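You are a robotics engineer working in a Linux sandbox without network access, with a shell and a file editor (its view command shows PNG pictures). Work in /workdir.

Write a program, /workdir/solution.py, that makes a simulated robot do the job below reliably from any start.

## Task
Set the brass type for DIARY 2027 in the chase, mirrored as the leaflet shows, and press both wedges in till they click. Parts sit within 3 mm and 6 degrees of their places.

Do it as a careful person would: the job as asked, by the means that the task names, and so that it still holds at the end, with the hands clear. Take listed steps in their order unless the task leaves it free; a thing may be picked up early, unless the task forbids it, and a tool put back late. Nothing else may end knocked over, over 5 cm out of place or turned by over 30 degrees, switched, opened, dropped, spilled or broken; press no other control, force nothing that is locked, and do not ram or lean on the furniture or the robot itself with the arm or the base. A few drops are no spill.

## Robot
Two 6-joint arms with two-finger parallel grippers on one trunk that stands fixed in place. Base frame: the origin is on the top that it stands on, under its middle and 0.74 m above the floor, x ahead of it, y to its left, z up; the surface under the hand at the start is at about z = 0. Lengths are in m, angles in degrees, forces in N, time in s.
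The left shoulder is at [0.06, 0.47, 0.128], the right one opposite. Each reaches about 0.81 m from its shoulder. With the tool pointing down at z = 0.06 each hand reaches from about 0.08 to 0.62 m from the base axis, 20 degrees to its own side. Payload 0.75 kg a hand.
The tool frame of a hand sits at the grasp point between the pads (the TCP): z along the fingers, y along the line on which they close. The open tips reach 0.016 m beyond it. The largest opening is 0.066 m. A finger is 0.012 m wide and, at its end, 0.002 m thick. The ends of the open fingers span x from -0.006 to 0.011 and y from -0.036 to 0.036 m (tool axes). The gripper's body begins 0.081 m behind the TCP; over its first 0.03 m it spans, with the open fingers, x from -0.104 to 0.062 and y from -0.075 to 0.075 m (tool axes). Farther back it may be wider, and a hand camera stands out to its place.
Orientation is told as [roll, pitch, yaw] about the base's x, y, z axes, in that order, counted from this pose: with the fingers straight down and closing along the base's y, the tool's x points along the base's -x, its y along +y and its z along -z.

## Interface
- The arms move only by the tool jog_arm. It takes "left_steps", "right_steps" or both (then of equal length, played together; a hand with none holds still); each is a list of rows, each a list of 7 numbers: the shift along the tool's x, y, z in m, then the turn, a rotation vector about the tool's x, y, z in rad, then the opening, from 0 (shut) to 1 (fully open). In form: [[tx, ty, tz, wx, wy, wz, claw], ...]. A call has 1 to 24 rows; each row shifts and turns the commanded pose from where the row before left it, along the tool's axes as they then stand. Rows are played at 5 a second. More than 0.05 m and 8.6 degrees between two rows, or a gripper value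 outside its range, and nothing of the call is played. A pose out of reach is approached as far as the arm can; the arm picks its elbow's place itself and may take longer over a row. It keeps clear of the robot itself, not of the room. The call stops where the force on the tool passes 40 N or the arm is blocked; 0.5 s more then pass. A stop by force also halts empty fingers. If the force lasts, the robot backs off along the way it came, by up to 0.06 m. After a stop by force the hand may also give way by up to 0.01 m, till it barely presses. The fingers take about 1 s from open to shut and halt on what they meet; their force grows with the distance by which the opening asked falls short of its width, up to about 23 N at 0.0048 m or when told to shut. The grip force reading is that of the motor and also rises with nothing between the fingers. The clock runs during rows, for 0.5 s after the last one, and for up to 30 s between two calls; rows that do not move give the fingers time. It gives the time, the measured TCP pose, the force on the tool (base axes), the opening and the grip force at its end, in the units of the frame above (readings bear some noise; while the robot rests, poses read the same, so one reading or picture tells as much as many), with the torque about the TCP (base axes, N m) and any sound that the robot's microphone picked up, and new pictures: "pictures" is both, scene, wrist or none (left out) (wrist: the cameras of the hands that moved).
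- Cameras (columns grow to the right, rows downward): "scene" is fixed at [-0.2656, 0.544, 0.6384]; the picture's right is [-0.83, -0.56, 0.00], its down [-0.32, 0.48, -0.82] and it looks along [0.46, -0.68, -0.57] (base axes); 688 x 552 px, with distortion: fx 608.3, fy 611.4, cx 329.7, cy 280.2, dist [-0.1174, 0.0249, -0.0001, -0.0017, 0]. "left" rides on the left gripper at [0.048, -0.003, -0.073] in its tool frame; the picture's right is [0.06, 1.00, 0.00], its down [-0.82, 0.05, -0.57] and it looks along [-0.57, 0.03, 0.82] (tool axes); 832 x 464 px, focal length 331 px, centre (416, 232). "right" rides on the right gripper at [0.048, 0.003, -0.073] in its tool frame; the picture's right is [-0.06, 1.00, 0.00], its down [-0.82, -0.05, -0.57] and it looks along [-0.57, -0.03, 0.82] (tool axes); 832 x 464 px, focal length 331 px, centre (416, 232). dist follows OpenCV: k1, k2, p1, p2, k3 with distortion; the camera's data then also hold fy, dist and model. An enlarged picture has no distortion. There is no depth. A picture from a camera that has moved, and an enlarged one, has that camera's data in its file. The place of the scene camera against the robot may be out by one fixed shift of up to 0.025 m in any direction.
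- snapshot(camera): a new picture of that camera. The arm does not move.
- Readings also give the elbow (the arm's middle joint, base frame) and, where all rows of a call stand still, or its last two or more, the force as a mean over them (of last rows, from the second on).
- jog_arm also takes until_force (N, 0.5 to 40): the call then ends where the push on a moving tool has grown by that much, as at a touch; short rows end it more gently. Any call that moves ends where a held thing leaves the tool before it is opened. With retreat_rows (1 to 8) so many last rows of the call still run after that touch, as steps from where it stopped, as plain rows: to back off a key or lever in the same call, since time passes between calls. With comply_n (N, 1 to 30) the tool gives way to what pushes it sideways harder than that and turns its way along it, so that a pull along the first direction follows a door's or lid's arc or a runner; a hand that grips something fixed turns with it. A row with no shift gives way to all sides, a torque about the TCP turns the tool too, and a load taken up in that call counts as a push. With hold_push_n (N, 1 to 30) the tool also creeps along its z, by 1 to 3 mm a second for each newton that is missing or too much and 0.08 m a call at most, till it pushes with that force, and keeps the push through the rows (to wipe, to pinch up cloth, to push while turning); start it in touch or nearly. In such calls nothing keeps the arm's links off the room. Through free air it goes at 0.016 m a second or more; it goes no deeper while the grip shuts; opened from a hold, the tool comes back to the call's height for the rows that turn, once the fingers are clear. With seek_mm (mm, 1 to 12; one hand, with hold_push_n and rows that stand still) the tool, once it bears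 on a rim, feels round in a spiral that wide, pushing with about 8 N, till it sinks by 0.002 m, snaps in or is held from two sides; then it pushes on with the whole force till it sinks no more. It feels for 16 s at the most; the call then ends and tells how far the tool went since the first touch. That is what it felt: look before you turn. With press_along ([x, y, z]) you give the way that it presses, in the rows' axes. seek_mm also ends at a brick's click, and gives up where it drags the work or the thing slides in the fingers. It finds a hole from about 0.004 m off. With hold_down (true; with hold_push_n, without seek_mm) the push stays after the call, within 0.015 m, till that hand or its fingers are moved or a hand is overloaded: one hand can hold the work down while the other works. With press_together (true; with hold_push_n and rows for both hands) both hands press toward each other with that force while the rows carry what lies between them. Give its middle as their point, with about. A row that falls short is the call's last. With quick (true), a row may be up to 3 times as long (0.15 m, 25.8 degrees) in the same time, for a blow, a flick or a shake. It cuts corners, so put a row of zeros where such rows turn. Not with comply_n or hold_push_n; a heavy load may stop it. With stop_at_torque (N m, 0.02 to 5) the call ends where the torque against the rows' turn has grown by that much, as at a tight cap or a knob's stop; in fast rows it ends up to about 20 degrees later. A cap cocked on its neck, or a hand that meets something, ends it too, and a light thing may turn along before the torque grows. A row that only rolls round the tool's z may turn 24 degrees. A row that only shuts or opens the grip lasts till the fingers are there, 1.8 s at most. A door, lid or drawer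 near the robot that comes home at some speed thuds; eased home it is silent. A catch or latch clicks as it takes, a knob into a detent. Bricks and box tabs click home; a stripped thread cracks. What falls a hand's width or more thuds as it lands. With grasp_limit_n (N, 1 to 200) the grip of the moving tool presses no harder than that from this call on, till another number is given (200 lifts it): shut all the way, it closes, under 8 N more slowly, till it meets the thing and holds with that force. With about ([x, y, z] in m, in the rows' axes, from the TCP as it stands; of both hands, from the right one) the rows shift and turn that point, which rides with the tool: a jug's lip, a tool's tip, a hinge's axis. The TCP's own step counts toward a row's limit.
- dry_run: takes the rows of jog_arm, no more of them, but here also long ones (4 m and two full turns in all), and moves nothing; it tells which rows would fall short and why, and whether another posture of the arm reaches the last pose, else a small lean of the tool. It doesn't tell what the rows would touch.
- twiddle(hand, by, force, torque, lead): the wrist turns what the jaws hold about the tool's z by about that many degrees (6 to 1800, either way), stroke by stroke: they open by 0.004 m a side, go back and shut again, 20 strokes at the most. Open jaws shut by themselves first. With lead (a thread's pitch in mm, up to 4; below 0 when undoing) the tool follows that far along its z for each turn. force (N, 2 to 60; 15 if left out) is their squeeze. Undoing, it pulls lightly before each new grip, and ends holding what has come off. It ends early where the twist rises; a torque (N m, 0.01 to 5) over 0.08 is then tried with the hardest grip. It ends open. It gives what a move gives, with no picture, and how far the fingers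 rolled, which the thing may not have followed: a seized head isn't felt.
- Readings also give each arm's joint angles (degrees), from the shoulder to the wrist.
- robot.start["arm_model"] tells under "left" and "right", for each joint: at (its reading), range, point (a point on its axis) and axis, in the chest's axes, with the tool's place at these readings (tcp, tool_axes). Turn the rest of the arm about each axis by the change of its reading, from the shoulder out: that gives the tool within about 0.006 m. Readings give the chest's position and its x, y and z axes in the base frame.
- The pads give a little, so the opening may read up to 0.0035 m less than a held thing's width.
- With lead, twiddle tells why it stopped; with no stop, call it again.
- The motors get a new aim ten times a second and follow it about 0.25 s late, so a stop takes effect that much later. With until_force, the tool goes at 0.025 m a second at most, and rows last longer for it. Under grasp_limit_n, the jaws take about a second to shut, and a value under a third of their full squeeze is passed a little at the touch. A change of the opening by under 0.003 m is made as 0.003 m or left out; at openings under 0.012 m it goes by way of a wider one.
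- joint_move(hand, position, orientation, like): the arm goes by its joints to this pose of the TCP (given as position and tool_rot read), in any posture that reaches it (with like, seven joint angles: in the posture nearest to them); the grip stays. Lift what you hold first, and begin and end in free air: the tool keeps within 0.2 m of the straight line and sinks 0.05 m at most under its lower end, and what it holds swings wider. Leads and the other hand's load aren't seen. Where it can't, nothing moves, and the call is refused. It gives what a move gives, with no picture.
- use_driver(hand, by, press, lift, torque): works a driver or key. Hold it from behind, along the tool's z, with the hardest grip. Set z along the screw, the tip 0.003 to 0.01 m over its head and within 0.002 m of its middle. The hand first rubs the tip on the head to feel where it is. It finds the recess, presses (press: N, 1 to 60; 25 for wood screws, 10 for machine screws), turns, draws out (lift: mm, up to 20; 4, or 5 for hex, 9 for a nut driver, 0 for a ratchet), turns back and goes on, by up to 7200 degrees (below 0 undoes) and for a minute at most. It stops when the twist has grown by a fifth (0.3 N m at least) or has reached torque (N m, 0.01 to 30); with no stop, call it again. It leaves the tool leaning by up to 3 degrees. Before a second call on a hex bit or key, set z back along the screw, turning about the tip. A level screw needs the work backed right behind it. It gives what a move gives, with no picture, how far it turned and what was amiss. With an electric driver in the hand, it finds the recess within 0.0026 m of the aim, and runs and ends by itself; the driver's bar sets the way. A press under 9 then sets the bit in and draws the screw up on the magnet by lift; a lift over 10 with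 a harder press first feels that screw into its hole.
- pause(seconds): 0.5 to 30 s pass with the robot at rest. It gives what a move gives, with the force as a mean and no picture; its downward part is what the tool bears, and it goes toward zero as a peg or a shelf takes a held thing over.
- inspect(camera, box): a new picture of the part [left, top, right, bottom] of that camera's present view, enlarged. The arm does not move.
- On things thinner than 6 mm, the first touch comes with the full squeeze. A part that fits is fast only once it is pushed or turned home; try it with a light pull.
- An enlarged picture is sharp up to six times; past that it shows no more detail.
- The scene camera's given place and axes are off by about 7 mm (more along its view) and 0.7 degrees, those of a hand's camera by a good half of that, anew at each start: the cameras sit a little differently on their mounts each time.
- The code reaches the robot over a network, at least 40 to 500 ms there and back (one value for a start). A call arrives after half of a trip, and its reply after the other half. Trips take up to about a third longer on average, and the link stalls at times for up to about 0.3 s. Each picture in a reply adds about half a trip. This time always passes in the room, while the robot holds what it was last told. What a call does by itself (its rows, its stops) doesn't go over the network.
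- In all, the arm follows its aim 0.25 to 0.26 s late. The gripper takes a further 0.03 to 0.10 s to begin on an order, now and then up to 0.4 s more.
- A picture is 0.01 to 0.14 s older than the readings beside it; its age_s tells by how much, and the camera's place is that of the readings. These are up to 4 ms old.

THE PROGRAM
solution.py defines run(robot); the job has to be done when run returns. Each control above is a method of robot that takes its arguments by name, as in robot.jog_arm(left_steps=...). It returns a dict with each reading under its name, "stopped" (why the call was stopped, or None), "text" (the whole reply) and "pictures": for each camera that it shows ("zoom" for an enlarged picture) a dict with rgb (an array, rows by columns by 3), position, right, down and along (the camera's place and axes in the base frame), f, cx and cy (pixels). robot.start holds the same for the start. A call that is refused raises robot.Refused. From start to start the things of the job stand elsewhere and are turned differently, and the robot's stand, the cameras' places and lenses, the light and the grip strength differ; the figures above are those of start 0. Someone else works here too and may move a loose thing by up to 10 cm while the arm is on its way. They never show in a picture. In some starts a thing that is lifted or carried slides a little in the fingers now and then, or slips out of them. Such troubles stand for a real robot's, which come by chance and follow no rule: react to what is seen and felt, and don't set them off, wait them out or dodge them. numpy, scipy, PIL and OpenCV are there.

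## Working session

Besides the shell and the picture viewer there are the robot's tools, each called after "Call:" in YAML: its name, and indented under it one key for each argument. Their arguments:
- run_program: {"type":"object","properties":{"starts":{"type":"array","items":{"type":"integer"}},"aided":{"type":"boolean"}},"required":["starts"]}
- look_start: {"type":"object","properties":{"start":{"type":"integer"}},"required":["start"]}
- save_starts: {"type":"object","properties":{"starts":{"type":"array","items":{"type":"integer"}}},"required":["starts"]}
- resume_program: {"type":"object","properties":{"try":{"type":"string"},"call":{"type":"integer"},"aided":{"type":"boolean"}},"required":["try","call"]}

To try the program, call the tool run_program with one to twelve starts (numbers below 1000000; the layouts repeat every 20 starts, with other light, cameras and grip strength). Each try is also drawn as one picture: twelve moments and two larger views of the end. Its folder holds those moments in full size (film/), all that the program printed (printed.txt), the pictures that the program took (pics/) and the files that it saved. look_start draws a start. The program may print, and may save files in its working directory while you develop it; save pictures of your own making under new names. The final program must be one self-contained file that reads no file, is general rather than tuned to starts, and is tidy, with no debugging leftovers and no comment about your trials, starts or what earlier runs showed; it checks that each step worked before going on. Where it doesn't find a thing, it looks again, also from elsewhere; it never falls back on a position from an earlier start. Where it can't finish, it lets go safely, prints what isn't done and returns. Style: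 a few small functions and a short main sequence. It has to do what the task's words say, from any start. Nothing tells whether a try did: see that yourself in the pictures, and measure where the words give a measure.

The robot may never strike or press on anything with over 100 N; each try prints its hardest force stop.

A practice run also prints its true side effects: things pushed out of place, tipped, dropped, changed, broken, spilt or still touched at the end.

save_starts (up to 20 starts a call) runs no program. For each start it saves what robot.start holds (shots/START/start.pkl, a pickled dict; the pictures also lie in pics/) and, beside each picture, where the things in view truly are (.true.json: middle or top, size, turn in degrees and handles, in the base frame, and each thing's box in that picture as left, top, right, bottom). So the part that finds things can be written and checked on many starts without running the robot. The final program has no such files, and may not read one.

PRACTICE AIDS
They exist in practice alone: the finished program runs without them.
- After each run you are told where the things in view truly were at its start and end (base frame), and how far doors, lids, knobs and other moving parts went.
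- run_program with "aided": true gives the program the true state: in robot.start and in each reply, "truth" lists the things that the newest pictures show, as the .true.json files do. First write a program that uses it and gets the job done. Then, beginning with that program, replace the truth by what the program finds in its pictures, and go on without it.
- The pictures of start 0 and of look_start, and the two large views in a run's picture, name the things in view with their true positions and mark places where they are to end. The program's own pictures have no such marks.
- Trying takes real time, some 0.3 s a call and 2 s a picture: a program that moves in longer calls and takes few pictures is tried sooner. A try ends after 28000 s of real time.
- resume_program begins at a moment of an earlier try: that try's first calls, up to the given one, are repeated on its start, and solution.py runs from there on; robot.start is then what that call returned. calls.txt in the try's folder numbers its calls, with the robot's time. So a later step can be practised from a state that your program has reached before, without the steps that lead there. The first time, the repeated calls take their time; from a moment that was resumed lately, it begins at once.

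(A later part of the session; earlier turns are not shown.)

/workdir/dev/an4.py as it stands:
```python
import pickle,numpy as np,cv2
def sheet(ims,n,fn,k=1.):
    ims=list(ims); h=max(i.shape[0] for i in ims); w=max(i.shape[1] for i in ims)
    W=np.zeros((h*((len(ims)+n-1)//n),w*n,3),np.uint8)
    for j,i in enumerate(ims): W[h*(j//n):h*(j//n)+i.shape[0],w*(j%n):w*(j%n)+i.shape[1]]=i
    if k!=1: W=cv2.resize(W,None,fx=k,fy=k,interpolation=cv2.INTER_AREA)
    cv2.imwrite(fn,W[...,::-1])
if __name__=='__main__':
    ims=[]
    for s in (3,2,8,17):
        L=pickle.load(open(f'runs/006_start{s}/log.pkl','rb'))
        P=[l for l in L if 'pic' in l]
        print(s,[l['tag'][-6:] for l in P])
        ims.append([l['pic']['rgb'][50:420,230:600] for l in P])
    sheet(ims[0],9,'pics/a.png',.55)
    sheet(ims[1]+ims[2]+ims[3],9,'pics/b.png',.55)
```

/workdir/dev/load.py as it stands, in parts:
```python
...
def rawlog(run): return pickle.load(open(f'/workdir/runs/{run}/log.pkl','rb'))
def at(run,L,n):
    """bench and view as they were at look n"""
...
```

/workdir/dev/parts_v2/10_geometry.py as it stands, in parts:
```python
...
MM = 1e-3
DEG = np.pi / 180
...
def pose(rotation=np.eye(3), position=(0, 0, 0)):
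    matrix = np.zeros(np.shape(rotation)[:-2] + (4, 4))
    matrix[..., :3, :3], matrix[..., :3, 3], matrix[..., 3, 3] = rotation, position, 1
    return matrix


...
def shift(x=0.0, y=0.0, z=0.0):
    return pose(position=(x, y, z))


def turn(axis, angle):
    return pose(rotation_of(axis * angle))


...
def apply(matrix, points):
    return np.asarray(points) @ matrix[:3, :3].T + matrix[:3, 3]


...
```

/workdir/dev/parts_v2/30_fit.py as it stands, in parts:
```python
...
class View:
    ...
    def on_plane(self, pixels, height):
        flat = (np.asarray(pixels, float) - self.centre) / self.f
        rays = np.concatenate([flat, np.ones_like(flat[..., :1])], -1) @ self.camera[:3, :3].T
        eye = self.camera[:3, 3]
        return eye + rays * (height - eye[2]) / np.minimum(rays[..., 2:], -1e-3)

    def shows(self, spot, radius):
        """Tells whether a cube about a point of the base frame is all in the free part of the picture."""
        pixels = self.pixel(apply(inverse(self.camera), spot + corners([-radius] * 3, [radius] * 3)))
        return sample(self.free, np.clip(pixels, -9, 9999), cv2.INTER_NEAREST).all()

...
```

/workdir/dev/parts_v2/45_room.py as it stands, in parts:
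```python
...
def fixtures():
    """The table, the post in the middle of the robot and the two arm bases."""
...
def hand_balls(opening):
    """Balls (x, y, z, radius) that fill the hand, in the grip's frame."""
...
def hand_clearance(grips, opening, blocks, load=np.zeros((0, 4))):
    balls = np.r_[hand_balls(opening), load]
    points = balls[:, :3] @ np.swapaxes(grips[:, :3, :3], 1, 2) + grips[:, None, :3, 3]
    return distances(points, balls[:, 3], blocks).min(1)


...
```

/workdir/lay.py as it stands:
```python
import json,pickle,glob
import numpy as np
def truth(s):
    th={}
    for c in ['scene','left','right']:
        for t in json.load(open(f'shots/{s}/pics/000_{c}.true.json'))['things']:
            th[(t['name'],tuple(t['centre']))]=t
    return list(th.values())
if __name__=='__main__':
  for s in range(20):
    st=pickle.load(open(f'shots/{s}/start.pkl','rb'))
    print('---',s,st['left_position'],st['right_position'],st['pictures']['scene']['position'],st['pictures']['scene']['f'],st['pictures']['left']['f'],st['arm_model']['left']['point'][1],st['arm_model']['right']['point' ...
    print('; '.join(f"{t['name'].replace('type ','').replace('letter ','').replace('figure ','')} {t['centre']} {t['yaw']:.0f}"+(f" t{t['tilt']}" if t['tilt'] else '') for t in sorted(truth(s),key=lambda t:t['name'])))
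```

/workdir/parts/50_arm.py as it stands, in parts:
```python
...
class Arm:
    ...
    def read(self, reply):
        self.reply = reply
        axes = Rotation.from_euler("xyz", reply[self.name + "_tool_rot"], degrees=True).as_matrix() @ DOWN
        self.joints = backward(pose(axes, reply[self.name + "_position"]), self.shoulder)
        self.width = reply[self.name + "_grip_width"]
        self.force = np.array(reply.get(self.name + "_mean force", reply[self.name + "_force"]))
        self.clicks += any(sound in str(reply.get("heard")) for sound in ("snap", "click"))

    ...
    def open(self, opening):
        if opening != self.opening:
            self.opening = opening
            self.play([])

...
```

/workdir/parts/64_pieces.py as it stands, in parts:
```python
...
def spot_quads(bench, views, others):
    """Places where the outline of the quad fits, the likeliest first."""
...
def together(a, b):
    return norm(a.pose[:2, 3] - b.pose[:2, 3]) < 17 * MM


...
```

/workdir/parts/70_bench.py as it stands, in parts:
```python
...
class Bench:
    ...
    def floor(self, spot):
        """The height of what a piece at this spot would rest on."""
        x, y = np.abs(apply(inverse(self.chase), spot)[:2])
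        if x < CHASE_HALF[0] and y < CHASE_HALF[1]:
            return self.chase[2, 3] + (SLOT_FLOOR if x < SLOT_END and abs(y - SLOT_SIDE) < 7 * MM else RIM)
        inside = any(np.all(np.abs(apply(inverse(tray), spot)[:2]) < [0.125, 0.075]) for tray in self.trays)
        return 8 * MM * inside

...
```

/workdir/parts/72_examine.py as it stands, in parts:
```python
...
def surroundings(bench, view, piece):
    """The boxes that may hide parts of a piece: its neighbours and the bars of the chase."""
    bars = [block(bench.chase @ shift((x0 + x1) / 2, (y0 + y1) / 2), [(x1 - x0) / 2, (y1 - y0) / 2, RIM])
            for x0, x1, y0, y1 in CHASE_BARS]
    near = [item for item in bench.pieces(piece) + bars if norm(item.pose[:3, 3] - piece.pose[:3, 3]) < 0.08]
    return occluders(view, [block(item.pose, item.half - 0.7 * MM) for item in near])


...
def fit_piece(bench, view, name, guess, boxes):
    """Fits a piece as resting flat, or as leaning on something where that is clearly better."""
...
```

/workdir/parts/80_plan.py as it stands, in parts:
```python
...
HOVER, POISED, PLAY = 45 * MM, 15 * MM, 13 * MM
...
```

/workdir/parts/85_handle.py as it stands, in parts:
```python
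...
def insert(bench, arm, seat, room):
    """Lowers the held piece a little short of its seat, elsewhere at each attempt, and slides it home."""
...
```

```bash
cd /workdir && cat dev/t28.py dev/p_dry2.py dev/t17.py; python - <<'E'
import pickle,collections,re
D=pickle.load(open('runs/020_start61/dry.pkl','rb'))
print(len(D))
c=collections.Counter(re.sub(r'[-\d.]+','#',d[-1])[:260] for d in D)
for k,v in c.most_common(12): print(v,repr(k))
print(collections.Counter((d[0],d[1],d[2],d[6]) for d in D))
E
```

```text
exec(open('/workdir/dev/load.py').read())
import collections,re
D=pickle.load(open('runs/020_start61/dry.pkl','rb')); F=fixtures()
print(collections.Counter(re.sub(r'[\d.]+','#',d[-1])[:260] for d in D).most_common(4))
groups=collections.defaultdict(list)
for name,x,y,k,g,op,h,q,t in D:
    bad='row 8' in t or 'rows' in t and re.search(r'\b8\b',t) is not None
    groups[name,x,y].append((round(hand_clearance(g[None],op,F[1:])[0]*1e3),'X' if bad else 'o',k,round(np.degrees(np.arccos(np.clip(-g[2,2],-1,1))))))
for key,v in groups.items(): print(key,' '.join(f'{c}{b}' for c,b,k,l in sorted(v)))
def rows_to(arm,grips,claw):
    tools=[forward(arm.command,arm.shoulder)[0]]+[g@inverse(TIP) for g in grips]
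    return [np.r_[s[:3,3],vector_of(s),claw].tolist() for s in (inverse(a)@b for a,b in zip(tools,tools[1:]))]
def _run(robot):
    b=Bench(robot); b.trays=[]; b.park(b.arms[1]); b.park(b.arms[0]); out=[]
    for name,x,y,yaw in (('2',173,-394,120),('2',166,-391,120),('2',43,-341,28),('R',73,346,-179),('D',216,510,-43),('2',173,394,20),('2',150,-360,70)):
        a=b.arms[y<0]; place=shift(x*MM,y*MM,11.5*MM)@turn(Z,yaw*DEG); grips=grips_for(name)
        e=effort(a,place@grips)
        for k in np.flatnonzero(np.isfinite(e)):
            g=place@grips[k]; q=a.solve(g); op=span(name,grips[k])+13*MM
            path=np.linspace(a.command,a.solve(g@shift(z=-HOVER)),8)[1:]; G=a.grip(path); G[:-1,2,3]+=np.r_[.02,.04,.05,.05,.05,.04]
            G=np.r_[G,g[None]]
            try: t=robot.dry_run(**{a.name+'_steps':rows_to(a,G,op/.066)})['text']
            except robot.Refused as r: t='refused'
            out.append((name,x,y,k,g,op,a.name,q,t))
    pickle.dump(out,open('dry.pkl','wb'))
exec(open('/workdir/dev/load.py').read())
from lay import truth
import json
FOOT={0:(.4786,.014,5.7),1:(.4875,-.1,.9),2:(.512,.102,0),6:(.5695,-.008,-3.4),8:(.513,-.014,-4.6),10:(.4534,-.066,-4),12:(.5415,.116,-3.7),17:(.5146,-.034,4.3),18:(.542,-.032,-3.4)}
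def true_bench(k):
    b=Bench(FakeRobot(k)); b.unseen=[]; T=truth(k); b.leaflet=[]
    for t in T:
        c=np.array(t['centre']); R=turn(Z,t['yaw']*DEG); n=short(t)
        if 'chase' in t['name']: b.chase=shift(*c[:2])@R
        elif 'galley' in t['name']: b.trays.append(shift(*c[:2])@R)
        elif 'leaflet' in t['name']: b.leaflet=leaflet_blocks(shift(*c[:2])@turn(Z,(t['yaw']+90)*DEG)@shift(-.095))
        else: b.loose.append(piece_at(n,shift(*c)@R@(turn(Y,-90*DEG) if t['tilt']>60 else np.eye(4)),1))
    if k in FOOT: b.leaflet=leaflet_blocks(shift(*FOOT[k][:2])@turn(Z,FOOT[k][2]*DEG))
    if not b.leaflet:
        xs=[p.pose[0,3] for p in b.loose if abs(p.pose[1,3])<.15]; b.leaflet=leaflet_blocks(shift(max(max(xs)+.045,.46)),.15)
    return b
if __name__=='__main__':
  for k in map(int,sys.argv[1:]):
    b=true_bench(k); out=[]; t0=time.time()
    order=[(r,i) for r in (0,1) for i in range(5)]+[(0,5),(1,5)]
    for r,i in order:
        name=ROWS[r][i]; x=.0545-sum(2*SHAPES[n].half[0] for n in ROWS[r][:i])-SHAPES[name].half[0]
        seat=shift(x,.023*(1-2*r),.010+SHAPES[name].half[2])
        P=[p for p in b.loose if p.name==name]
        if not P: out.append(name+'?'); continue
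        p=P[0]; s=name+':'
        for hop in range(4):
            m=plan(b,p,seat,PLAY)
            if not m: s+='FAIL'; break
            ln=lambda T:round(np.degrees(np.arccos(np.clip(-(T@m.grip)[2,2],-1,1))))
            s+=f"{m.arm.name[0]}{ln(p.pose)}"
            if m.stop is None:
                s+=f"/{ln(b.chase@m.seat)}" if ln(b.chase@m.seat)!=ln(p.pose) else ''; break
            s+=f">({m.stop[0,3]:.2f},{m.stop[1,3]:.2f})"; p.pose=m.stop
        b.loose=[q for q in b.loose if q is not p]; p.pose=seat; b.placed.append(p); out.append(s)
    print(k,' '.join(out),round(time.time()-t0),'s',flush=True)
393
146 "right hand would fall short: row #, # (row #: the arm would meet the robot's body; short by # m and # degrees; no clear posture reaches the last pose from here)"
93 "left hand would fall short: row #, # (row #: the arm would meet the robot's body; short by # m and # degrees; no clear posture reaches the last pose from here)"
79 'every row is in reach'
22 "left hand would fall short: row # (row #: the arm would meet the robot's body; short by # m and # degrees; no clear posture reaches the last pose from here; it does with the tool turned by [#, #, #] degrees about the base axes)"
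16 "right hand would fall short: row # (row #: the arm would meet the robot's body; short by # m and # degrees; no clear posture reaches the last pose from here)"
11 "right hand would fall short: row # (row #: the arm would meet the robot's body; short by # m and # degrees; no clear posture reaches the last pose from here; it does with the tool turned by [#, #, #] degrees about the base axes)"
11 "left hand would fall short: row #, # (row #: the arm would meet the robot's body; short by # m and # degrees; no clear posture reaches the last pose from here; it does with the tool turned by [#, #, #] degrees about the base axes)"
11 "left hand would fall short: row # (row #: the arm would meet the robot's body; short by # m and # degrees; no clear posture reaches the last pose from here)"
4 "right hand would fall short: row #, # (row #: the arm would meet the robot's body; short by # m and # degrees; no clear posture reaches the last pose from here; it does with the tool turned by [#, #, #] degrees about the base axes)"
Counter({('D', 216, 510, 'left'): 65, ('2', 173, 394, 'left'): 62, ('2', 150, -360, 'right'): 58, ('2', 173, -394, 'right'): 54, ('2', 166, -391, 'right'): 54, ('R', 73, 346, 'left'): 52, ('2', 43, -341, 'right'): 48})
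```

```bash
cd /workdir && cat > dev/t28.py <<'E'
exec(open('/workdir/dev/load.py').read())
import collections,re
D=pickle.load(open('runs/020_start61/dry.pkl','rb')); F=fixtures()
groups=collections.defaultdict(list)
for name,x,y,k,g,op,h,q,t in D:
    m=re.search(r'short: row ([\d, ]+) \(row (\d+).*?by ([\d.]+) m',t)
    tag='ok' if not m else m.group(1).replace(', ','')+':'+str(round(float(m.group(3))*1e3))
    groups[name,x,y].append((round(hand_clearance(g[None],op,F[1:])[0]*1e3),round(hand_clearance((g@shift(z=-HOVER))[None],op,F[1:])[0]*1e3),tag,k,round(np.degrees(np.arccos(np.clip(-g[2,2],-1,1))))))
for key,v in groups.items(): print(key,' '.join(f'[{c},{c2} {b} k{k} l{l}]' for c,c2,b,k,l in sorted(v,reverse=True)[:22]))
E
python dev/t28.py; python - <<'E'
import sys; sys.path.insert(0,'/workdir')
from lay import truth
for t in truth(1): print(t['name'],t['centre'],t['yaw'],t['tilt'])
E
```

```text
('2', 173, -394) [-6,25 ok k225 l45] [-6,22 ok k224 l40] [-6,19 ok k223 l35] [-6,15 ok k222 l30] [-7,11 ok k221 l25] [-7,8 ok k220 l20] [-8,4 ok k219 l15] [-9,-1 ok k218 l10] [-13,-7 ok k217 l5] [-16,-13 ok k216 l0] [-19,-18 8:13 k287 l5] [-22,0 78:39 k61 l55] [-22,-22 8:30 k286 l10] [-23,-3 78:40 k153 l45] [-24,-3 78:40 k62 l50] [-25,-5 78:39 k152 l40] [-27,-5 78:40 k63 l45] [-27,-7 78:38 k64 l40] [-28,-7 78:39 k151 l35] [-28,-10 78:37 k150 l30] [-29,-9 78:36 k65 l35] [-30,-11 78:34 k66 l30]
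('2', 166, -391) [-12,20 ok k225 l45] [-12,17 ok k224 l40] [-12,14 ok k223 l35] [-12,10 ok k222 l30] [-13,6 ok k221 l25] [-13,3 ok k220 l20] [-13,-1 ok k219 l15] [-13,-5 ok k218 l10] [-14,-10 ok k217 l5] [-15,-15 8:13 k216 l0] [-16,-17 8:35 k287 l5] [-19,-20 78:8 k286 l10] [-28,-7 78:46 k61 l55] [-29,-10 78:47 k153 l45] [-30,-9 78:43 k62 l50] [-31,-12 78:41 k63 l45] [-32,-12 78:45 k152 l40] [-32,-14 78:42 k151 l35] [-33,-7 78:32 k205 l55] [-33,-9 78:35 k206 l50] [-33,-12 78:37 k9 l45] [-34,-13 78:38 k64 l40]
('2', 43, -341) [13,30 ok k81 l45] [13,30 ok k80 l40] [12,30 ok k79 l35] [12,30 ok k78 l30] [12,29 ok k77 l25] [8,24 ok k76 l20] [3,19 ok k75 l15] [-3,13 8:14 k74 l10] [-8,7 8:31 k73 l5] [-9,13 8:25 k206 l50] [-10,12 8:28 k9 l45] [-10,11 8:29 k207 l45] [-10,10 8:31 k8 l40] [-11,8 8:36 k7 l35] [-13,9 8:34 k208 l40] [-14,6 8:41 k6 l30] [-14,2 78:10 k72 l0] [-16,7 8:38 k209 l35] [-17,4 8:48 k5 l25] [-17,4 8:43 k210 l30] [-18,2 78:14 k211 l25] [-19,1 78:15 k4 l20]
('R', 73, 346) [15,30 ok k81 l45] [15,30 ok k80 l40] [15,30 ok k79 l35] [14,30 ok k78 l30] [14,30 ok k77 l25] [14,29 ok k76 l20] [9,25 ok k75 l15] [4,21 ok k74 l10] [1,15 8:14 k73 l5] [-4,5 8:31 k72 l0] [-13,-8 78:9 k143 l5] [-23,-21 78:20 k142 l10] [-31,-14 78:37 k215 l5] [-31,-14 78:37 k214 l10] [-31,-14 78:37 k2 l10] [-31,-15 78:37 k213 l15] [-31,-16 78:39 k3 l15] [-31,-17 78:39 k212 l20] [-32,-14 78:36 k144 l0] [-32,-14 78:36 k1 l5] [-32,-14 78:36 k0 l0] [-32,-15 78:36 k145 l5]
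('D', 216, 510) [30,30 ok k207 l45] [30,30 ok k206 l50] [30,30 ok k81 l45] [30,30 ok k80 l40] [30,30 ok k79 l35] [30,30 ok k9 l45] [30,30 ok k8 l40] [30,30 ok k7 l35] [29,30 ok k208 l40] [28,30 ok k6 l30] [25,30 ok k209 l35] [25,30 ok k78 l30] [23,30 ok k5 l25] [21,30 ok k77 l25] [20,30 ok k210 l30] [19,30 ok k4 l20] [17,30 ok k76 l20] [16,30 ok k211 l25] [14,30 ok k283 l25] [14,30 ok k3 l15] [13,30 ok k75 l15] [11,30 ok k212 l20]
('2', 173, 394) [-4,26 8:14 k207 l45] [-4,26 8:13 k9 l45] [-5,22 8:20 k208 l40] [-5,22 8:17 k8 l40] [-5,19 8:24 k209 l35] [-5,19 8:24 k7 l35] [-5,16 8:27 k210 l30] [-5,16 8:27 k6 l30] [-5,13 8:33 k5 l25] [-6,9 8:41 k4 l20] [-9,11 8:38 k211 l25] [-10,4 78:9 k3 l15] [-14,5 78:6 k212 l20] [-15,9 ok k225 l45] [-15,6 ok k224 l40] [-16,-2 78:17 k2 l10] [-17,3 ok k223 l35] [-18,0 ok k222 l30] [-19,0 78:16 k213 l15] [-19,-4 ok k221 l25] [-20,0 ok k138 l30] [-20,-8 78:25 k1 l5]
('2', 150, -360) [3,30 ok k9 l45] [3,30 ok k8 l40] [3,26 ok k7 l35] [3,23 ok k6 l30] [2,19 ok k5 l25] [2,16 ok k4 l20] [2,12 ok k3 l15] [2,9 ok k2 l10] [0,5 ok k1 l5] [-3,2 ok k0 l0] [-7,-2 8:10 k71 l5] [-13,-8 8:21 k70 l10] [-19,-15 78:4 k69 l15] [-20,6 8:28 k134 l50] [-20,4 8:31 k225 l45] [-20,1 8:37 k224 l40] [-21,4 8:32 k135 l45] [-22,1 8:41 k136 l40] [-22,-2 8:43 k223 l35] [-23,-6 78:9 k222 l30] [-24,-2 78:5 k137 l35] [-25,1 ok k215 l5]
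type chase [0.219, -0.014, 0.01] -85.0 0
type letter d [0.109, 0.178, 0.012] -61.0 0
type letter i [0.156, 0.106, 0.012] -54.0 0
type letter a [0.175, 0.156, 0.012] 79.0 0
type letter r [0.321, 0.003, 0.012] 32.0 0
type letter y [0.318, 0.167, 0.02] -74.0 0
type figure two [0.166, -0.269, 0.012] -62.0 0
type figure nought [0.313, -0.13, 0.02] -72.0 0
type figure two [0.173, -0.394, 0.012] 120.0 0
type figure seven [0.345, -0.057, 0.012] 159.0 0
blank quad [0.34, -0.421, 0.01] -105.0 0
locking wedge [0.223, 0.165, 0.007] -19.0 90
locking wedge [0.367, 0.028, 0.007] -83.0 90
type figure six [0.264, -0.172, 0.02] -88.0 0
figure galley [0.304, -0.235, 0.007] -88.0 0
type letter e [0.386, 0.194, 0.02] -98.0 0
```

```bash
cd /workdir && ls shots/1/pics runs/019_start61 && cat lay.py | head -30
```

```text
runs/019_start61:
calls.txt
film
film.png
log.pkl
notes.txt
pics
printed.txt
solution.py

shots/1/pics:
000_left.json
000_left.png
000_left.true.json
000_right.json
000_right.png
000_right.true.json
000_scene.json
000_scene.png
000_scene.true.json
import json,pickle,glob
import numpy as np
def truth(s):
    th={}
    for c in ['scene','left','right']:
        for t in json.load(open(f'shots/{s}/pics/000_{c}.true.json'))['things']:
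            th[(t['name'],tuple(t['centre']))]=t
    return list(th.values())
if __name__=='__main__':
  for s in range(20):
    st=pickle.load(open(f'shots/{s}/start.pkl','rb'))
    print('---',s,st['left_position'],st['right_position'],st['pictures']['scene']['position'],st['pictures']['scene']['f'],st['pictures']['left']['f'],st['arm_model']['left']['point'][1],st['arm_model']['right']['point'][1],st['chest position'])
    print('; '.join(f"{t['name'].replace('type ','').replace('letter ','').replace('figure ','')} {t['centre']} {t['yaw']:.0f}"+(f" t{t['tilt']}" if t['tilt'] else '') for t in sorted(truth(s),key=lambda t:t['name'])))
```

```bash
cd /workdir && cat > dev/t29.py <<'E'
exec(open('/workdir/dev/load.py').read())
import collections,re
from scipy.optimize import differential_evolution
D=pickle.load(open('runs/020_start61/dry.pkl','rb'))
S=[]
for name,x,y,k,g,op,h,q,t in D:
    m=re.search(r'short: row ([\d, ]+) \(row (\d+).*?by ([\d.]+) m',t)
    rows=m.group(1) if m else ''
    for G,bad,valid in ((g,'8' in rows,'7' not in rows),(g@shift(z=-HOVER),'7' in rows,'6' not in rows)):
        if not valid: continue
        B=hand_balls(op); P=apply(G,B[:,:3]); P[:,1]-=.47*np.sign(y); P[:,0]-=.06
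        S.append((P,B[:,3],-B[:,2],bad,(name,x,y,k)))
P=np.array([s[0] for s in S]); R=np.array([s[1] for s in S]); H=S[0][2]; bad=np.array([s[3] for s in S]); print(P.shape,bad.sum())
def dist(p,mask):
    cx,hx,hy,hz,r=p[:5]
    o=np.abs(P[:,mask]-[cx,0,0])-[hx,hy,hz]
    return (norm(np.maximum(o,0),axis=2)+np.minimum(o.max(2),0)-r-R[:,mask]).min(1)
def loss(p,mask):
    d=dist(p,mask); return np.minimum(np.log1p(np.exp(np.where(bad,d,-d)/.002)),5).sum()
for hmin in (0,.012,.025,.04,.055,.08,.09):
    mask=H>=hmin
    r=differential_evolution(loss,[(-.05,.04),(0,.14),(0,.13),(0,.16),(0,.1)],args=(mask,),maxiter=25,popsize=8,seed=0,polish=True)
    d=dist(r.x,mask); print(hmin,np.round(r.x*1e3),round(r.fun,1),'wrong',((d<0)!=bad).sum(),'worst bad',round(d[bad].max()*1e3),'worst ok',round(d[~bad].min()*1e3),flush=True)
E
timeout 500 python dev/t29.py
```

```text
(532, 261, 3) 314
0 [-3. 33. 24. 54. 87.] 112.4 wrong 39 worst bad 7 worst ok -26
0.012 [-23.  52.  21.  50.  92.] 105.2 wrong 39 worst bad 7 worst ok -25
0.025 [-50.  79.  21.  49.  92.] 101.6 wrong 38 worst bad 6 worst ok -25
0.04 [-0. 34. 26. 53. 88.] 106.8 wrong 37 worst bad 6 worst ok -27
0.055 [ 3. 32. 29. 55. 90.] 144.1 wrong 47 worst bad 8 worst ok -33
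0.08 [-10.  38.  33.  56. 100.] 254.6 wrong 68 worst bad 16 worst ok -41
0.09 [ 11.   8.  34.  71. 100.] 333.9 wrong 89 worst bad 27 worst ok -51
```

```bash
cd /workdir && for r in runs/018* runs/019*; do python - $r <<'E'
import sys,numpy as np
r=sys.argv[1]; s=[float(l.split()[2]) for l in open(r+'/notes.txt') if l.startswith('   chase')]
h=[max(float(l.split()[2]),float(l.split()[3])) for l in open(r+'/notes.txt') if l.startswith('   held')]
v=[float(l.split()[2]) for l in open(r+'/notes.txt') if l.startswith('   hover')]
p=[float(l.split()[3]) for l in open(r+'/notes.txt') if l.startswith('   placed')]
f=lambda s:np.round(np.percentile(s,[0,10,50]),2) if s else None
print(r[5:],'chase',f(s),'held',f(h),'hover',f(v),'placed',f(p))
E
done; grep -h "examine quad" runs/019_start{60,50}/notes.txt | cut -c1-170
```

```text
018_start22 chase [0.34 0.39 0.47] held [0.43 0.5  0.54] hover [0.48 0.48 0.52] placed [0.51 0.52 0.56]
018_start36 chase [0.25 0.36 0.44] held [0.44 0.5  0.55] hover [0.45 0.48 0.51] placed [0.56 0.57 0.59]
018_start37 chase [0.37 0.4  0.45] held [0.39 0.47 0.52] hover [0.41 0.45 0.5 ] placed [0.44 0.52 0.57]
018_start43 chase [0.33 0.39 0.45] held [0.4  0.46 0.53] hover [0.41 0.46 0.51] placed [0.49 0.49 0.56]
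018_start44 chase [0.3  0.39 0.49] held [0.41 0.46 0.53] hover [0.46 0.46 0.51] placed [0.5  0.52 0.57]
018_start45 chase [0.14 0.18 0.32] held [0.35 0.42 0.54] hover [0.32 0.39 0.48] placed [0.47 0.49 0.54]
018_start47 chase [0.33 0.36 0.42] held [0.38 0.41 0.46] hover [0.39 0.4  0.46] placed [0.46 0.48 0.5 ]
018_start51 chase [0.38 0.44 0.53] held [0.38 0.46 0.55] hover [0.45 0.46 0.5 ] placed [0.55 0.58 0.59]
019_start45 chase [0.   0.2  0.33] held [0.37 0.42 0.55] hover [0.   0.45 0.54] placed [0.47 0.47 0.55]
019_start48 chase [0.25 0.39 0.5 ] held [0.45 0.5  0.54] hover [0.4  0.46 0.5 ] placed [0.53 0.55 0.57]
019_start49 chase [0.23 0.27 0.38] held [0.36 0.41 0.49] hover [0.42 0.43 0.49] placed [0.43 0.46 0.56]
019_start50 chase [0.36 0.38 0.46] held [0.45 0.47 0.54] hover [0.47 0.49 0.55] placed [0.53 0.54 0.57]
019_start52 chase [0.25 0.3  0.38] held [0.34 0.44 0.52] hover [0.28 0.34 0.49] placed [0.48 0.51 0.56]
019_start53 chase [0.24 0.29 0.39] held [0.46 0.48 0.54] hover [0.48 0.48 0.52] placed [0.52 0.54 0.6 ]
019_start54 chase [0.35 0.38 0.47] held [0.39 0.42 0.51] hover [0.44 0.45 0.51] placed [0.46 0.5  0.6 ]
019_start55 chase [0.31 0.37 0.45] held [0.4  0.46 0.53] hover [0.45 0.47 0.5 ] placed [0.52 0.54 0.57]
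019_start58 chase [0.24 0.29 0.36] held [0.4  0.44 0.53] hover [0.   0.45 0.51] placed [0.51 0.54 0.56]
019_start59 chase [0.2  0.33 0.42] held [0.32 0.43 0.5 ] hover [0.42 0.44 0.48] placed [0.49 0.51 0.53]
019_start60 chase [0.25 0.28 0.43] held [0.34 0.43 0.5 ] hover [0.45 0.47 0.5 ] placed [0.43 0.48 0.56]
019_start61 chase [0.3  0.34 0.43] held [0.42 0.47 0.54] hover [0.01 0.08 0.44] placed [0.54 0.55 0.57]
   examine quad 28 [5.6 4.5 4.3 4.  4. ] [0.36 0.33 0.35 0.32 0.32] [317.6 -41.4  14.   -8.7  22.9  90.6]
   examine quad 29 [9.3 8.7 7.6 7.5 7.2] [0.36 0.34 0.33 0.35 0.32] [317.6 -41.4  14.   -8.7  22.9  90.6]
   examine quad 30 [14.8 11.9 11.9 10.9 10.7] [0.45 0.36 0.34 0.33 0.35] [336.8 -38.    4.  -21.1  57.8  68.9]
   examine quad 31 [19.2 15.9 15.7 15.4 14.7] [0.45 0.34 0.36 0.35 0.33] [336.8 -38.    4.  -21.1  57.8  68.9]
   examine quad 121 [6.3 6.  5.7 5.5 4.7] [0.39 0.38 0.37 0.36 0.35] [343.9 -40.4  11.7  -0.4  11.4  90.7]
   examine quad 122 [13.  11.2 11.1 11.  10.8] [0.35 0.39 0.37 0.36 0.38] [339.1 -42.7   3.7  -9.5   0.2  85.5]
   examine quad 123 [19.1 18.2 17.6 16.5] [0.35 0.42 0.35 0.31] [339.1 -42.7   3.7  -9.5   0.2  85.5]
   examine quad 124 [22.2 21.8 20.5 18.2] [0.35 0.35 0.31 0.42] [339.1 -42.7   3.7  -9.5   0.2  85.5]
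   examine quad 138 [8.1 7.  6.6 6.3 4.9] [0.44 0.41 0.4  0.38 0.35] [124.7  96.9  43.  -62.1  58.6  88.7]
   examine quad 139 [9.3 9.  8.8 8.5 8. ] [0.44 0.41 0.38 0.35 0.4 ] [124.7  96.9  43.  -62.1  58.6  88.7]
   examine quad 140 [11.  10.2  9.2  8.4  3.7] [0.41 0.35 0.44 0.4  0.38] [124.   96.5  41.  105.5 -25.3  57.6]
   examine quad 141 [12.5 12.3 11.  10.7  9.2] [0.35 0.4  0.41 0.45 0.44] [ 128.7  103.2   32.5 -117.8   48.8  -50.6]
   examine quad 143 [5.  4.  3.1 3.1 3. ] [0.35 0.33 0.29 0.29 0.29] [190.8   1.9  38.6  38.    3.   63.5]
   examine quad 144 [11.5 10.5  8.   7.7  6.9] [0.39 0.36 0.35 0.34 0.33] [195.9  -3.   39.5  34.5  13.6  73.5]
   examine quad 145 [12.4 12.3 11.5 11.3 10.5] [0.41 0.35 0.39 0.34 0.36] [ 189.5  -12.    23.6 -152.7   54.7  -83.3]
   examine quad 146 [19.6 15.4 15.1 15.  14. ] [0.41 0.34 0.39 0.41 0.36] [185.1 -16.8  24.9 -17.3   4.9 151.9]
   examine quad 172 [8.  7.9 7.2 6.9 5.7] [0.38 0.39 0.37 0.36 0.34] [224.7  44.4  25.8   2.4 -15.9  62.2]
   examine quad 173 [9.6 5.6 3.1 3.  1.2] [0.38 0.39 0.36 0.37 0.34] [224.7  44.4  25.8   2.4 -15.9  62.2]
   examine quad 175 [5.7 5.  4.7 3.4 2.4] [0.37 0.35 0.34 0.3  0.32] [109.2  57.1  35.5   2.   65.5  95.3]
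   examine quad 176 [10.3  5.7  4.7  3.4  2.4] [0.38 0.37 0.34 0.3  0.32] [109.9 103.6  28.3  91.4   2.1  63.3]
   examine quad 178 [3.6 3.5 3.4 3.2 2.9] [0.31 0.37 0.3  0.29 0.28] [ -37.4 -516.6   11.9   84.4   -4.7   89.7]
   examine quad 181 [14.3 10.1  9.7  7.2  5.7] [0.56 0.45 0.44 0.38 0.35] [343.6 -23.6  10.2  -0.    0.1  93.9]
   examine quad 27 [6.  5.6 5.6 4.5 4.2] [0.39 0.41 0.34 0.3  0.33] [ 287.9 -452.1   17.   -50.    63.7   51.2]
   examine quad 28 [10.8  9.9  9.3  9.1  8.2] [0.41 0.39 0.39 0.37 0.34] [ 303.5 -449.9   14.    18.8   28.1   23.4]
   examine quad 29 [18.3 15.8 15.2 15.  14.3] [0.48 0.39 0.51 0.47 0.43] [ 300.3 -449.2   11.8   24.8   30.1   24.4]
   examine quad 30 [24.8 21.7 20.5 18.9 18.9] [0.48 0.39 0.51 0.43 0.47] [ 300.3 -449.2   11.8   24.8   30.1   24.4]
   examine quad 116 [5.2 4.8 4.6 4.6 4.3] [0.36 0.34 0.33 0.34 0.33] [ 313.6 -446.5   19.6   23.1   70.7  128.6]
   examine quad 117 [10.   8.4  8.3  7.9  6.6] [0.36 0.33 0.34 0.34 0.33] [ 313.6 -446.5   19.6   23.1   70.7  128.6]
   examine quad 118 [14.5 14.4 14.3 12.6 10.7] [0.36 0.39 0.38 0.33 0.33] [ 313.6 -446.5   19.6   23.1   70.7  128.6]
   examine quad 119 [21.2 20.8 20.4 17.5 15.6] [0.35 0.35 0.39 0.31 0.34] [ 313.2 -440.3   13.6 -142.5   75.5  -33.9]
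   examine quad 157 [5.4 5.2 3.8 3.7 3.5] [0.4  0.33 0.32 0.34 0.31] [ 292.7 -449.5   14.   -42.2   80.5   61.8]
   examine quad 158 [11.2  8.5  8.2  7.7  5.2] [0.41 0.36 0.34 0.35 0.33] [ 296.  -449.    17.1  -55.3   70.1   47.7]
   examine quad 159 [16.5 12.8 12.1 10.2  9.7] [0.41 0.39 0.34 0.33 0.36] [ 296.  -449.    17.1  -55.3   70.1   47.7]
   examine quad 160 [16.5 12.8 12.1 10.2  9.7] [0.41 0.39 0.34 0.33 0.36] [ 296.  -449.    17.1  -55.3   70.1   47.7]
   examine quad 162 [6.6 3.4 0.  0.  0. ] [0.39 0.3  0.21 0.   0.  ] [ 275.8 -458.6   13.8   -1.2  -21.5  104.4]
   examine quad 163 [6.3 6.3 6.2 3.6] [0.39 0.38 0.39 0.3 ] [ 275.8 -458.6   13.8   -1.2  -21.5  104.4]
   examine quad 164 [10.1  9.9  9.7  7.1] [0.39 0.38 0.39 0.3 ] [ 275.8 -458.6   13.8   -1.2  -21.5  104.4]
   examine quad 165 [16.7 13.3 11.9 10.7] [0.39 0.38 0.39 0.31] [ 275.8 -458.6   13.8   -1.2  -21.5  104.4]
   examine quad 167 [3.3 2.2 1.7 1.6 0.9] [0.28 0.26 0.25 0.25 0.23] [ 54.7 -37.7  16.7  93.7 -31.2  93.7]
   examine quad 168 [6.  3.3 2.7 2.3 2.1] [0.31 0.29 0.25 0.26 0.28] [  52.   -16.2   11.4 -151.4   89.7   23.7]
   examine quad 171 [15.  12.9 12.2 11.5  8.8] [0.64 0.58 0.56 0.54 0.48] [ 321.4 -451.8   10.8   -0.9   -2.4   48.7]
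   examine quad 172 [30.6 26.7 26.1 22.3 18.7] [0.66 0.61 0.63 0.56 0.45] [ 320.5 -452.2   12.6    1.1    0.2   48.7]
   examine quad 173 [50.4 40.7 37.2 31.8 28.2] [0.59 0.52 0.63 0.56 0.45] [ 320.3 -451.    10.2    0.4    0.3   48.5]
```

```bash
cd /workdir && for r in runs/018* runs/019*; do echo "$r: $(grep -c 'examine quad' $r/notes.txt) | $(grep TROUBLE $r/notes.txt | cut -c9-70 | tr '\n' ';')"; done
```

```text
runs/018_start22: 3 | 
runs/018_start36: 8 | 
runs/018_start37: 6 | the wedge does not sit in its place 974 928;the wedge does not lie as it did 998 1007;
runs/018_start43: 2 | the right arm did not get there: stopped in row 8 (right hand);the right arm did not get there: stopped in row 6 (right hand);
runs/018_start44: 2 | 
runs/018_start45: 2 | the left arm did not get there: stopped in row 15 (left hand):;the right arm did not get there: stopped in row 8 (right hand);the R can't be found 940 955;no hand can take the R where it lies 997 983;the right arm did not get there: stopped in row 6 (right hand);the chase is not where it was 1656 1687;the right hand's camera does not find the chase 1656 1764;the chase is not where it was 1656 1814;the chase is not where it was 1656 1887;the chase is not where it was 1656 1955;the chase is not where it was 1656 2025;the chase is not where it was 1656 2109;
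runs/018_start47: 3 | the right arm did not get there: out of reach 580 604;
runs/018_start51: 2 | the fingers did not close on the R 519 297;
runs/019_start45: 2 | the D does not lie as it did 265 255;the left arm did not get there: stopped in row 6 (left hand): ;the chase is not where it was 989 1019;the chase is not where it was 989 1086;the chase is not where it was 989 1156;the chase is not where it was 989 1223;the chase is not where it was 989 1288;the chase is not where it was 989 1354;the chase is not where it was 989 1415;
runs/019_start48: 3 | 
runs/019_start49: 2 | 
runs/019_start50: 21 | the quad can't be found 895 1056;no grip brings the wedge to its seat 1292 1148;no grip brings the wedge to its seat 1428 1148;no grip brings the wedge to its seat 1567 1148;no grip brings the wedge to its seat 1716 1148;no grip brings the wedge to its seat 1867 1148;no grip brings the wedge to its seat 2006 1148;no grip brings the wedge to its seat 2142 1148;
runs/019_start52: 3 | the left arm did not get there: stopped in row 12 (left hand):;the left arm did not get there: stopped in row 7 (left hand): ;
runs/019_start53: 3 | the fingers did not close on the 0 532 608;
runs/019_start54: 4 | the left arm did not get there: stopped in row 7 (left hand): ;the left arm did not get there: stopped in row 6 (left hand): ;
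runs/019_start55: 2 | 
runs/019_start58: 3 | the A does not lie as it did 342 239;
runs/019_start59: 4 | 
runs/019_start60: 22 | the left arm did not get there: stopped in row 7 (left hand): ;the right arm did not get there: out of reach 1460 1531;
runs/019_start61: 1 | the D does not lie as it did 285 269;the 2 can't be found 1037 999;the 2 does not lie as it did 1087 999;the 2 does not lie as it did 1388 1267;the 2 can't be found 1665 1578;the 2 does not lie as it did 1954 1846;the 2 can't be found 2271 2251;the 2 can't be found 2545 2460;
```

```bash
cd /workdir && cat > dev/t30.py <<'E'
exec(open('/workdir/dev/load.py').read())
from lay import truth
import os
for run in sorted(os.listdir('runs')):
    if run[:3] not in sys.argv[1:]: continue
    L=rawlog(run); k=int(run.split('start')[1])%20
    T=[t['centre'] for t in truth(k) if 'quad' in t['name']]; T=np.array(T[0]) if T else np.zeros(3)
    ex=[int(l.split()[2]) for l in open(f'runs/{run}/notes.txt') if 'examine quad' in l]
    first={int(l.split()[2]):l.split('[')[1].split()[0] for l in open(f'runs/{run}/notes.txt') if 'examine quad' in l}
    print(run,np.round(T*1e3))
    for n in ex:
        if L[n-1]['tag']!='find': continue
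        b,a,v=at(run,L,n-1); t0=time.time()
        Q=spot_quads(b,[v],[p for p in b.loose if p.name!='quad'])
        print('   ',n-1,'ev',first[n],'shows',v.shows(T,.02),[(round(q.merit,2),round(norm(q.pose[:2,3]-T[:2])*1e3)) for q in Q[:5]],round(time.time()-t0,1),flush=True)
E
python dev/t30.py 018 019
```

```text
018_start22 [327. -32.  18.]
    26 ev 14.4 shows True [(np.float64(0.65), 3), (np.float64(0.27), 220)] 0.5
    115 ev 17. shows True [(np.float64(0.61), 3), (np.float64(0.46), 84), (np.float64(0.26), 94)] 0.4
018_start36 [406. -27.  18.]
    26 ev 1.3 shows False [(np.float64(0.28), 270)] 0.5
    28 ev 4.3 shows False [(np.float64(0.34), 227), (np.float64(0.27), 80), (np.float64(0.27), 158)] 0.6
    45 ev 14.6 shows True [(np.float64(0.44), 146), (np.float64(0.4), 144), (np.float64(0.33), 7), (np.float64(0.3), 85), (np.float64(0.3), 191)] 0.6
    133 ev 21. shows True [(np.float64(0.45), 53), (np.float64(0.34), 254), (np.float64(0.33), 4)] 0.4
018_start37 [ 240. -324.   15.]
    26 ev 15.1 shows True [(np.float64(0.3), 24), (np.float64(0.27), 10)] 0.4
    116 ev 16.3 shows False [(np.float64(0.42), 110), (np.float64(0.37), 25), (np.float64(0.37), 173), (np.float64(0.33), 51), (np.float64(0.32), 144)] 0.3
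018_start43 [ 446. -137.   10.]
    26 ev 14.7 shows True [(np.float64(0.26), 100)] 0.4
    150 ev 17.4 shows True [(np.float64(0.4), 193)] 0.4
018_start44 [387.  29.  10.]
    27 ev 17.7 shows True [(np.float64(0.35), 8)] 0.4
    113 ev 17.3 shows False [(np.float64(0.64), 9)] 0.3
018_start45 [ 416. -189.   18.]
    26 ev 17.4 shows True [(np.float64(0.55), 5), (np.float64(0.27), 38)] 0.3
    212 ev 16. shows True [(np.float64(0.57), 7)] 0.4
018_start47 [ 365. -508.   10.]
    26 ev 14.1 shows True [(np.float64(0.59), 7)] 0.5
    118 ev 15.8 shows True [(np.float64(0.26), 86), (np.float64(0.26), 8)] 0.5
018_start51 [ 254. -146.   10.]
    26 ev 15.4 shows True [] 0.4
    135 ev 18.3 shows True [(np.float64(0.51), 3), (np.float64(0.35), 50)] 0.3
019_start45 [ 416. -189.   18.]
    26 ev 15.5 shows True [(np.float64(0.51), 6), (np.float64(0.27), 198)] 0.4
    124 ev 15.5 shows True [(np.float64(0.54), 5), (np.float64(0.29), 113)] 0.5
019_start48 [ 275. -218.   18.]
    27 ev 15.2 shows True [(np.float64(0.6), 127), (np.float64(0.5), 2), (np.float64(0.41), 119), (np.float64(0.31), 148), (np.float64(0.28), 115)] 0.5
    121 ev 14.5 shows True [(np.float64(0.51), 1), (np.float64(0.4), 132)] 0.5
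019_start49 [ 457. -370.   10.]
    26 ev 16.7 shows True [] 0.5
    109 ev 16.7 shows True [(np.float64(0.46), 4)] 0.4
019_start50 [ 317. -459.   10.]
    26 ev 6. shows True [(np.float64(0.66), 8), (np.float64(0.27), 190), (np.float64(0.26), 143)] 0.5
    115 ev 5.2 shows True [(np.float64(0.71), 8), (np.float64(0.26), 128), (np.float64(0.25), 188)] 0.4
    156 ev 5.4 shows True [(np.float64(0.73), 8), (np.float64(0.33), 33)] 0.4
    161 ev 6.6 shows True [(np.float64(0.43), 9)] 0.5
    166 ev 3.3 shows False [(np.float64(0.31), 373), (np.float64(0.27), 619), (np.float64(0.26), 680)] 0.6
    170 ev 15. shows True [(np.float64(0.39), 9), (np.float64(0.35), 126), (np.float64(0.26), 36)] 0.5
019_start52 [ 344. -421.   10.]
    26 ev 14. shows True [(np.float64(0.39), 223), (np.float64(0.35), 7)] 0.6
    155 ev 13.4 shows True [(np.float64(0.31), 63), (np.float64(0.27), 7)] 0.6
019_start53 [ 194. -116.   10.]
    27 ev 16.1 shows True [(np.float64(0.68), 1)] 0.6
    127 ev 12.1 shows True [(np.float64(0.27), 7)] 0.5
019_start54 [ 239. -438.   10.]
    26 ev 12.2 shows True [(np.float64(0.35), 10)] 0.5
    119 ev 14.7 shows False [(np.float64(0.33), 8)] 0.5
019_start55 [ 335. -360.   18.]
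    26 ev 17.3 shows True [(np.float64(0.49), 10), (np.float64(0.28), 62), (np.float64(0.27), 221)] 0.5
    109 ev 23.3 shows True [(np.float64(0.33), 167), (np.float64(0.31), 92), (np.float64(0.29), 12)] 0.5
019_start58 [ 375. -228.   18.]
    26 ev 19.9 shows True [] 0.5
    126 ev 10.9 shows True [(np.float64(0.52), 130), (np.float64(0.4), 90), (np.float64(0.34), 6), (np.float64(0.33), 103), (np.float64(0.29), 116)] 0.6
019_start59 [ 435. -153.   10.]
    26 ev 10.8 shows True [(np.float64(0.33), 2)] 0.4
    110 ev 11.8 shows True [(np.float64(0.3), 3)] 0.4
019_start60 [350. -24.  10.]
    27 ev 5.6 shows True [(np.float64(0.3), 16), (np.float64(0.27), 96)] 0.4
    120 ev 6.3 shows False [(np.float64(0.3), 8)] 0.5
    137 ev 8.1 shows False [(np.float64(0.4), 177), (np.float64(0.3), 207), (np.float64(0.26), 393)] 0.5
    142 ev 5. shows False [(np.float64(0.45), 160), (np.float64(0.4), 200), (np.float64(0.26), 179)] 0.3
    171 ev 8. shows False [(np.float64(0.25), 266), (np.float64(0.25), 221)] 0.5
    174 ev 5.7 shows False [] 0.2
    177 ev 3.6 shows False [] 0.3
    180 ev 14.3 shows True [(np.float64(0.27), 12), (np.float64(0.26), 81)] 0.5
019_start61 [ 340. -421.   10.]
    26 ev 14.7 shows True [(np.float64(0.28), 17)] 0.6
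```

```bash
cd /workdir && cat > dev/t31.py <<'E'
exec(open('/workdir/dev/load.py').read())
from lay import truth
import os
for run in sorted(os.listdir('runs')):
    if run[:3] not in sys.argv[1:]: continue
    L=rawlog(run); k=int(run.split('start')[1])%20
    T=[t['centre'] for t in truth(k) if 'quad' in t['name']]; T=np.array(T[0]) if T else np.zeros(3)
    ex=[int(l.split()[2]) for l in open(f'runs/{run}/notes.txt') if 'examine quad' in l]
    first={int(l.split()[2]):l.split('[')[1].split()[0] for l in open(f'runs/{run}/notes.txt') if 'examine quad' in l}
    print(run,np.round(T*1e3))
    for n in ex:
        if L[n-1]['tag']!='find': continue
        b,a,v=at(run,L,n-1); t0=time.time()
        aim=v.on_plane([416,232],.012)
        g=min((p for p in b.loose if p.name=='quad'),key=lambda p:norm(p.pose[:3,3]-aim))
        boxes=surroundings(b,v,g)
        F=[fit_piece(b,v,'quad',shift(*(g.pose[:2,3]+np.array(o)*MM),b.floor(g.pose[:3,3])+10*MM)@turn(Z,yaw*DEG),boxes) for o in itertools.product((-30,-15,0,15,30),repeat=2) for yaw in (0,30,60)]
        F.sort(key=lambda f:-f.evidence); F2=[]
        for f in F:
            if not any(together(f,o) for o in F2): F2.append(f)
        d=lambda q:round(norm(q.pose[:2,3]-T[:2])*1e3)
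        print('   ',n-1,'ev',first[n],'guess',d(g),[(round(float(q.evidence),1),round(float(q.merit),2),d(q)) for q in F2[:3]],sum(together(f,F[0]) and f.evidence>.8*F[0].evidence for f in F),round(time.time()-t0,1),flush=True)
E
python dev/t31.py 019 > /tmp/a.txt & python dev/t31.py 018; wait; cat /tmp/a.txt
```

```text
018_start22 [327. -32.  18.]
    26 ev 14.4 guess 6 [(17.6, 0.64, 3), (0.0, 0.0, 48), (0.0, 0.0, 31)] 1 1.7
    115 ev 17. guess 4 [(20.6, 0.6, 4), (1.4, 0.29, 50), (0.0, 0.0, 37)] 2 1.5
018_start36 [406. -27.  18.]
    26 ev 1.3 guess 167 [(0.0, 0.0, 153), (0.0, 0.0, 170), (0.0, 0.0, 197)] 0 1.5
    28 ev 4.3 guess 185 [(5.7, 0.47, 187), (3.9, 0.32, 211), (2.7, 0.35, 222)] 3 1.5
    45 ev 14.6 guess 11 [(16.0, 0.67, 5), (5.5, 0.36, 41), (3.3, 0.3, 61)] 1 1.6
    133 ev 21. guess 4 [(18.7, 0.57, 3), (2.5, 0.27, 33), (2.4, 0.3, 36)] 2 1.6
018_start37 [ 240. -324.   15.]
    26 ev 15.1 guess 3 [(3.3, 0.3, 29), (3.2, 0.29, 5), (2.0, 0.26, 36)] 1 1.7
    116 ev 16.3 guess 5 [(4.7, 0.34, 26), (3.2, 0.31, 31), (1.8, 0.23, 1)] 1 1.6
018_start43 [ 446. -137.   10.]
    26 ev 14.7 guess 3 [(9.3, 0.38, 3), (1.8, 0.25, 50), (1.4, 0.24, 39)] 1 1.7
    150 ev 17.4 guess 3 [(11.5, 0.43, 4), (2.1, 0.26, 21), (1.5, 0.24, 28)] 1 1.6
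018_start44 [387.  29.  10.]
    27 ev 17.7 guess 6 [(22.0, 0.63, 10), (-1.9, 0.15, 28), (-3.1, 0.14, 39)] 1 1.9
    113 ev 17.3 guess 10 [(21.0, 0.61, 9), (-0.1, 0.2, 18), (-1.4, 0.15, 25)] 1 1.6
018_start45 [ 416. -189.   18.]
    26 ev 17.4 guess 3 [(16.7, 0.53, 5), (4.2, 0.3, 42), (2.8, 0.26, 38)] 1 1.9
    212 ev 16. guess 5 [(9.6, 0.44, 5), (0.8, 0.22, 48), (0.0, 0.0, 41)] 2 1.6
018_start47 [ 365. -508.   10.]
    26 ev 14.1 guess 7 [(18.6, 0.56, 7), (-1.1, 0.18, 24), (-1.7, 0.15, 28)] 2 1.5
    118 ev 15.8 guess 7 [(13.3, 0.46, 7), (-0.9, 0.18, 31), (-1.4, 0.16, 23)] 2 1.6
018_start51 [ 254. -146.   10.]
    26 ev 15.4 guess 3 [(9.5, 0.44, 2), (0.7, 0.22, 27), (0.2, 0.21, 42)] 1 1.6
    135 ev 18.3 guess 3 [(14.1, 0.48, 3), (2.1, 0.26, 44), (1.2, 0.25, 43)] 1 1.7
019_start45 [ 416. -189.   18.]
    26 ev 15.5 guess 2 [(14.1, 0.48, 6), (3.8, 0.31, 35), (3.7, 0.31, 45)] 2 1.6
    124 ev 15.5 guess 6 [(11.9, 0.5, 5), (0.0, 0.0, 43), (0.0, 0.0, 32)] 2 1.6
019_start48 [ 275. -218.   18.]
    27 ev 15.2 guess 0 [(10.1, 0.4, 2), (0.0, 0.0, 35), (0.0, 0.0, 29)] 1 1.6
    121 ev 14.5 guess 1 [(14.3, 0.48, 2), (0.0, 0.0, 38), (0.0, 0.0, 30)] 2 1.5
019_start49 [ 457. -370.   10.]
    26 ev 16.7 guess 6 [(11.8, 0.43, 6), (-1.0, 0.18, 26), (-1.7, 0.15, 31)] 1 1.6
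    109 ev 16.7 guess 6 [(10.7, 0.41, 5), (-0.8, 0.18, 26), (-1.2, 0.15, 32)] 2 1.5
019_start50 [ 317. -459.   10.]
    26 ev 6. guess 5 [(17.1, 0.67, 8), (4.0, 0.29, 36), (1.5, 0.25, 16)] 3 1.6
    115 ev 5.2 guess 19 [(19.7, 0.69, 8), (0.0, 0.0, 48), (0.0, 0.0, 55)] 3 1.7
    156 ev 5.4 guess 7 [(12.6, 0.72, 7), (2.7, 0.33, 31), (2.6, 0.28, 30)] 3 1.3
    161 ev 6.6 guess 54 [(2.4, 0.28, 82), (0.0, 0.0, 55), (0.0, 0.0, 58)] 1 1.7
    166 ev 3.3 guess 508 [(3.6, 0.33, 519), (2.2, 0.25, 541), (1.4, 0.24, 520)] 1 1.6
    170 ev 15. guess 7 [(17.5, 0.64, 8), (9.3, 0.42, 21), (3.0, 0.29, 26)] 2 1.6
019_start52 [ 344. -421.   10.]
    26 ev 14. guess 4 [(9.7, 0.44, 6), (0.6, 0.21, 20), (-0.8, 0.18, 30)] 1 1.6
    155 ev 13.4 guess 4 [(12.0, 0.43, 4), (0.4, 0.21, 20), (0.1, 0.2, 24)] 2 1.5
019_start53 [ 194. -116.   10.]
    27 ev 16.1 guess 4 [(23.8, 0.67, 1), (2.3, 0.25, 32), (1.4, 0.24, 25)] 1 1.6
    127 ev 12.1 guess 1 [(16.2, 0.61, 0), (1.8, 0.25, 23), (0.7, 0.22, 27)] 1 1.5
019_start54 [ 239. -438.   10.]
    26 ev 12.2 guess 7 [(17.2, 0.63, 5), (2.3, 0.27, 20), (0.5, 0.21, 27)] 2 1.7
    119 ev 14.7 guess 5 [(15.7, 0.59, 5), (3.6, 0.3, 19), (1.0, 0.22, 25)] 2 1.4
019_start55 [ 335. -360.   18.]
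    26 ev 17.3 guess 15 [(21.0, 0.61, 8), (0.0, 0.0, 37), (0.0, 0.0, 18)] 2 1.5
    109 ev 23.3 guess 8 [(16.4, 0.53, 8), (0.0, 0.0, 30), (0.0, 0.0, 19)] 1 1.4
019_start58 [ 375. -228.   18.]
    26 ev 19.9 guess 3 [(13.6, 0.47, 2), (0.0, 0.0, 30), (0.0, 0.0, 27)] 1 1.7
    126 ev 10.9 guess 2 [(11.7, 0.49, 2), (0.0, 0.0, 41), (0.0, 0.0, 27)] 1 1.6
019_start59 [ 435. -153.   10.]
    26 ev 10.8 guess 4 [(13.3, 0.53, 4), (2.5, 0.27, 28), (1.3, 0.23, 21)] 2 1.5
    110 ev 11.8 guess 4 [(14.2, 0.56, 4), (1.8, 0.24, 28), (1.7, 0.24, 22)] 1 1.5
019_start60 [350. -24.  10.]
    27 ev 5.6 guess 38 [(11.0, 0.42, 8), (3.5, 0.3, 34), (0.0, 0.0, 80)] 2 1.6
    120 ev 6.3 guess 19 [(8.5, 0.41, 8), (5.4, 0.36, 16), (5.2, 0.35, 32)] 2 1.6
    137 ev 8.1 guess 261 [(1.9, 0.25, 264), (1.3, 0.24, 282), (0.6, 0.22, 246)] 1 1.5
    142 ev 5. guess 155 [(8.5, 0.53, 157), (6.0, 0.43, 191), (4.7, 0.35, 154)] 1 1.5
    171 ev 8. guess 145 [(10.5, 0.44, 142), (6.8, 0.36, 160), (5.0, 0.3, 142)] 1 1.7
    174 ev 5.7 guess 259 [(6.1, 0.56, 218), (4.9, 0.4, 272), (3.6, 0.33, 257)] 1 1.6
    177 ev 3.6 guess 620 [(5.4, 0.36, 626), (4.1, 0.3, 622), (3.9, 0.35, 588)] 2 1.4
    180 ev 14.3 guess 8 [(10.2, 0.45, 7), (5.8, 0.37, 31), (4.4, 0.33, 34)] 1 1.5
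019_start61 [ 340. -421.   10.]
    26 ev 14.7 guess 8 [(13.1, 0.53, 7), (0.4, 0.21, 27), (-2.0, 0.15, 25)] 1 1.5
```

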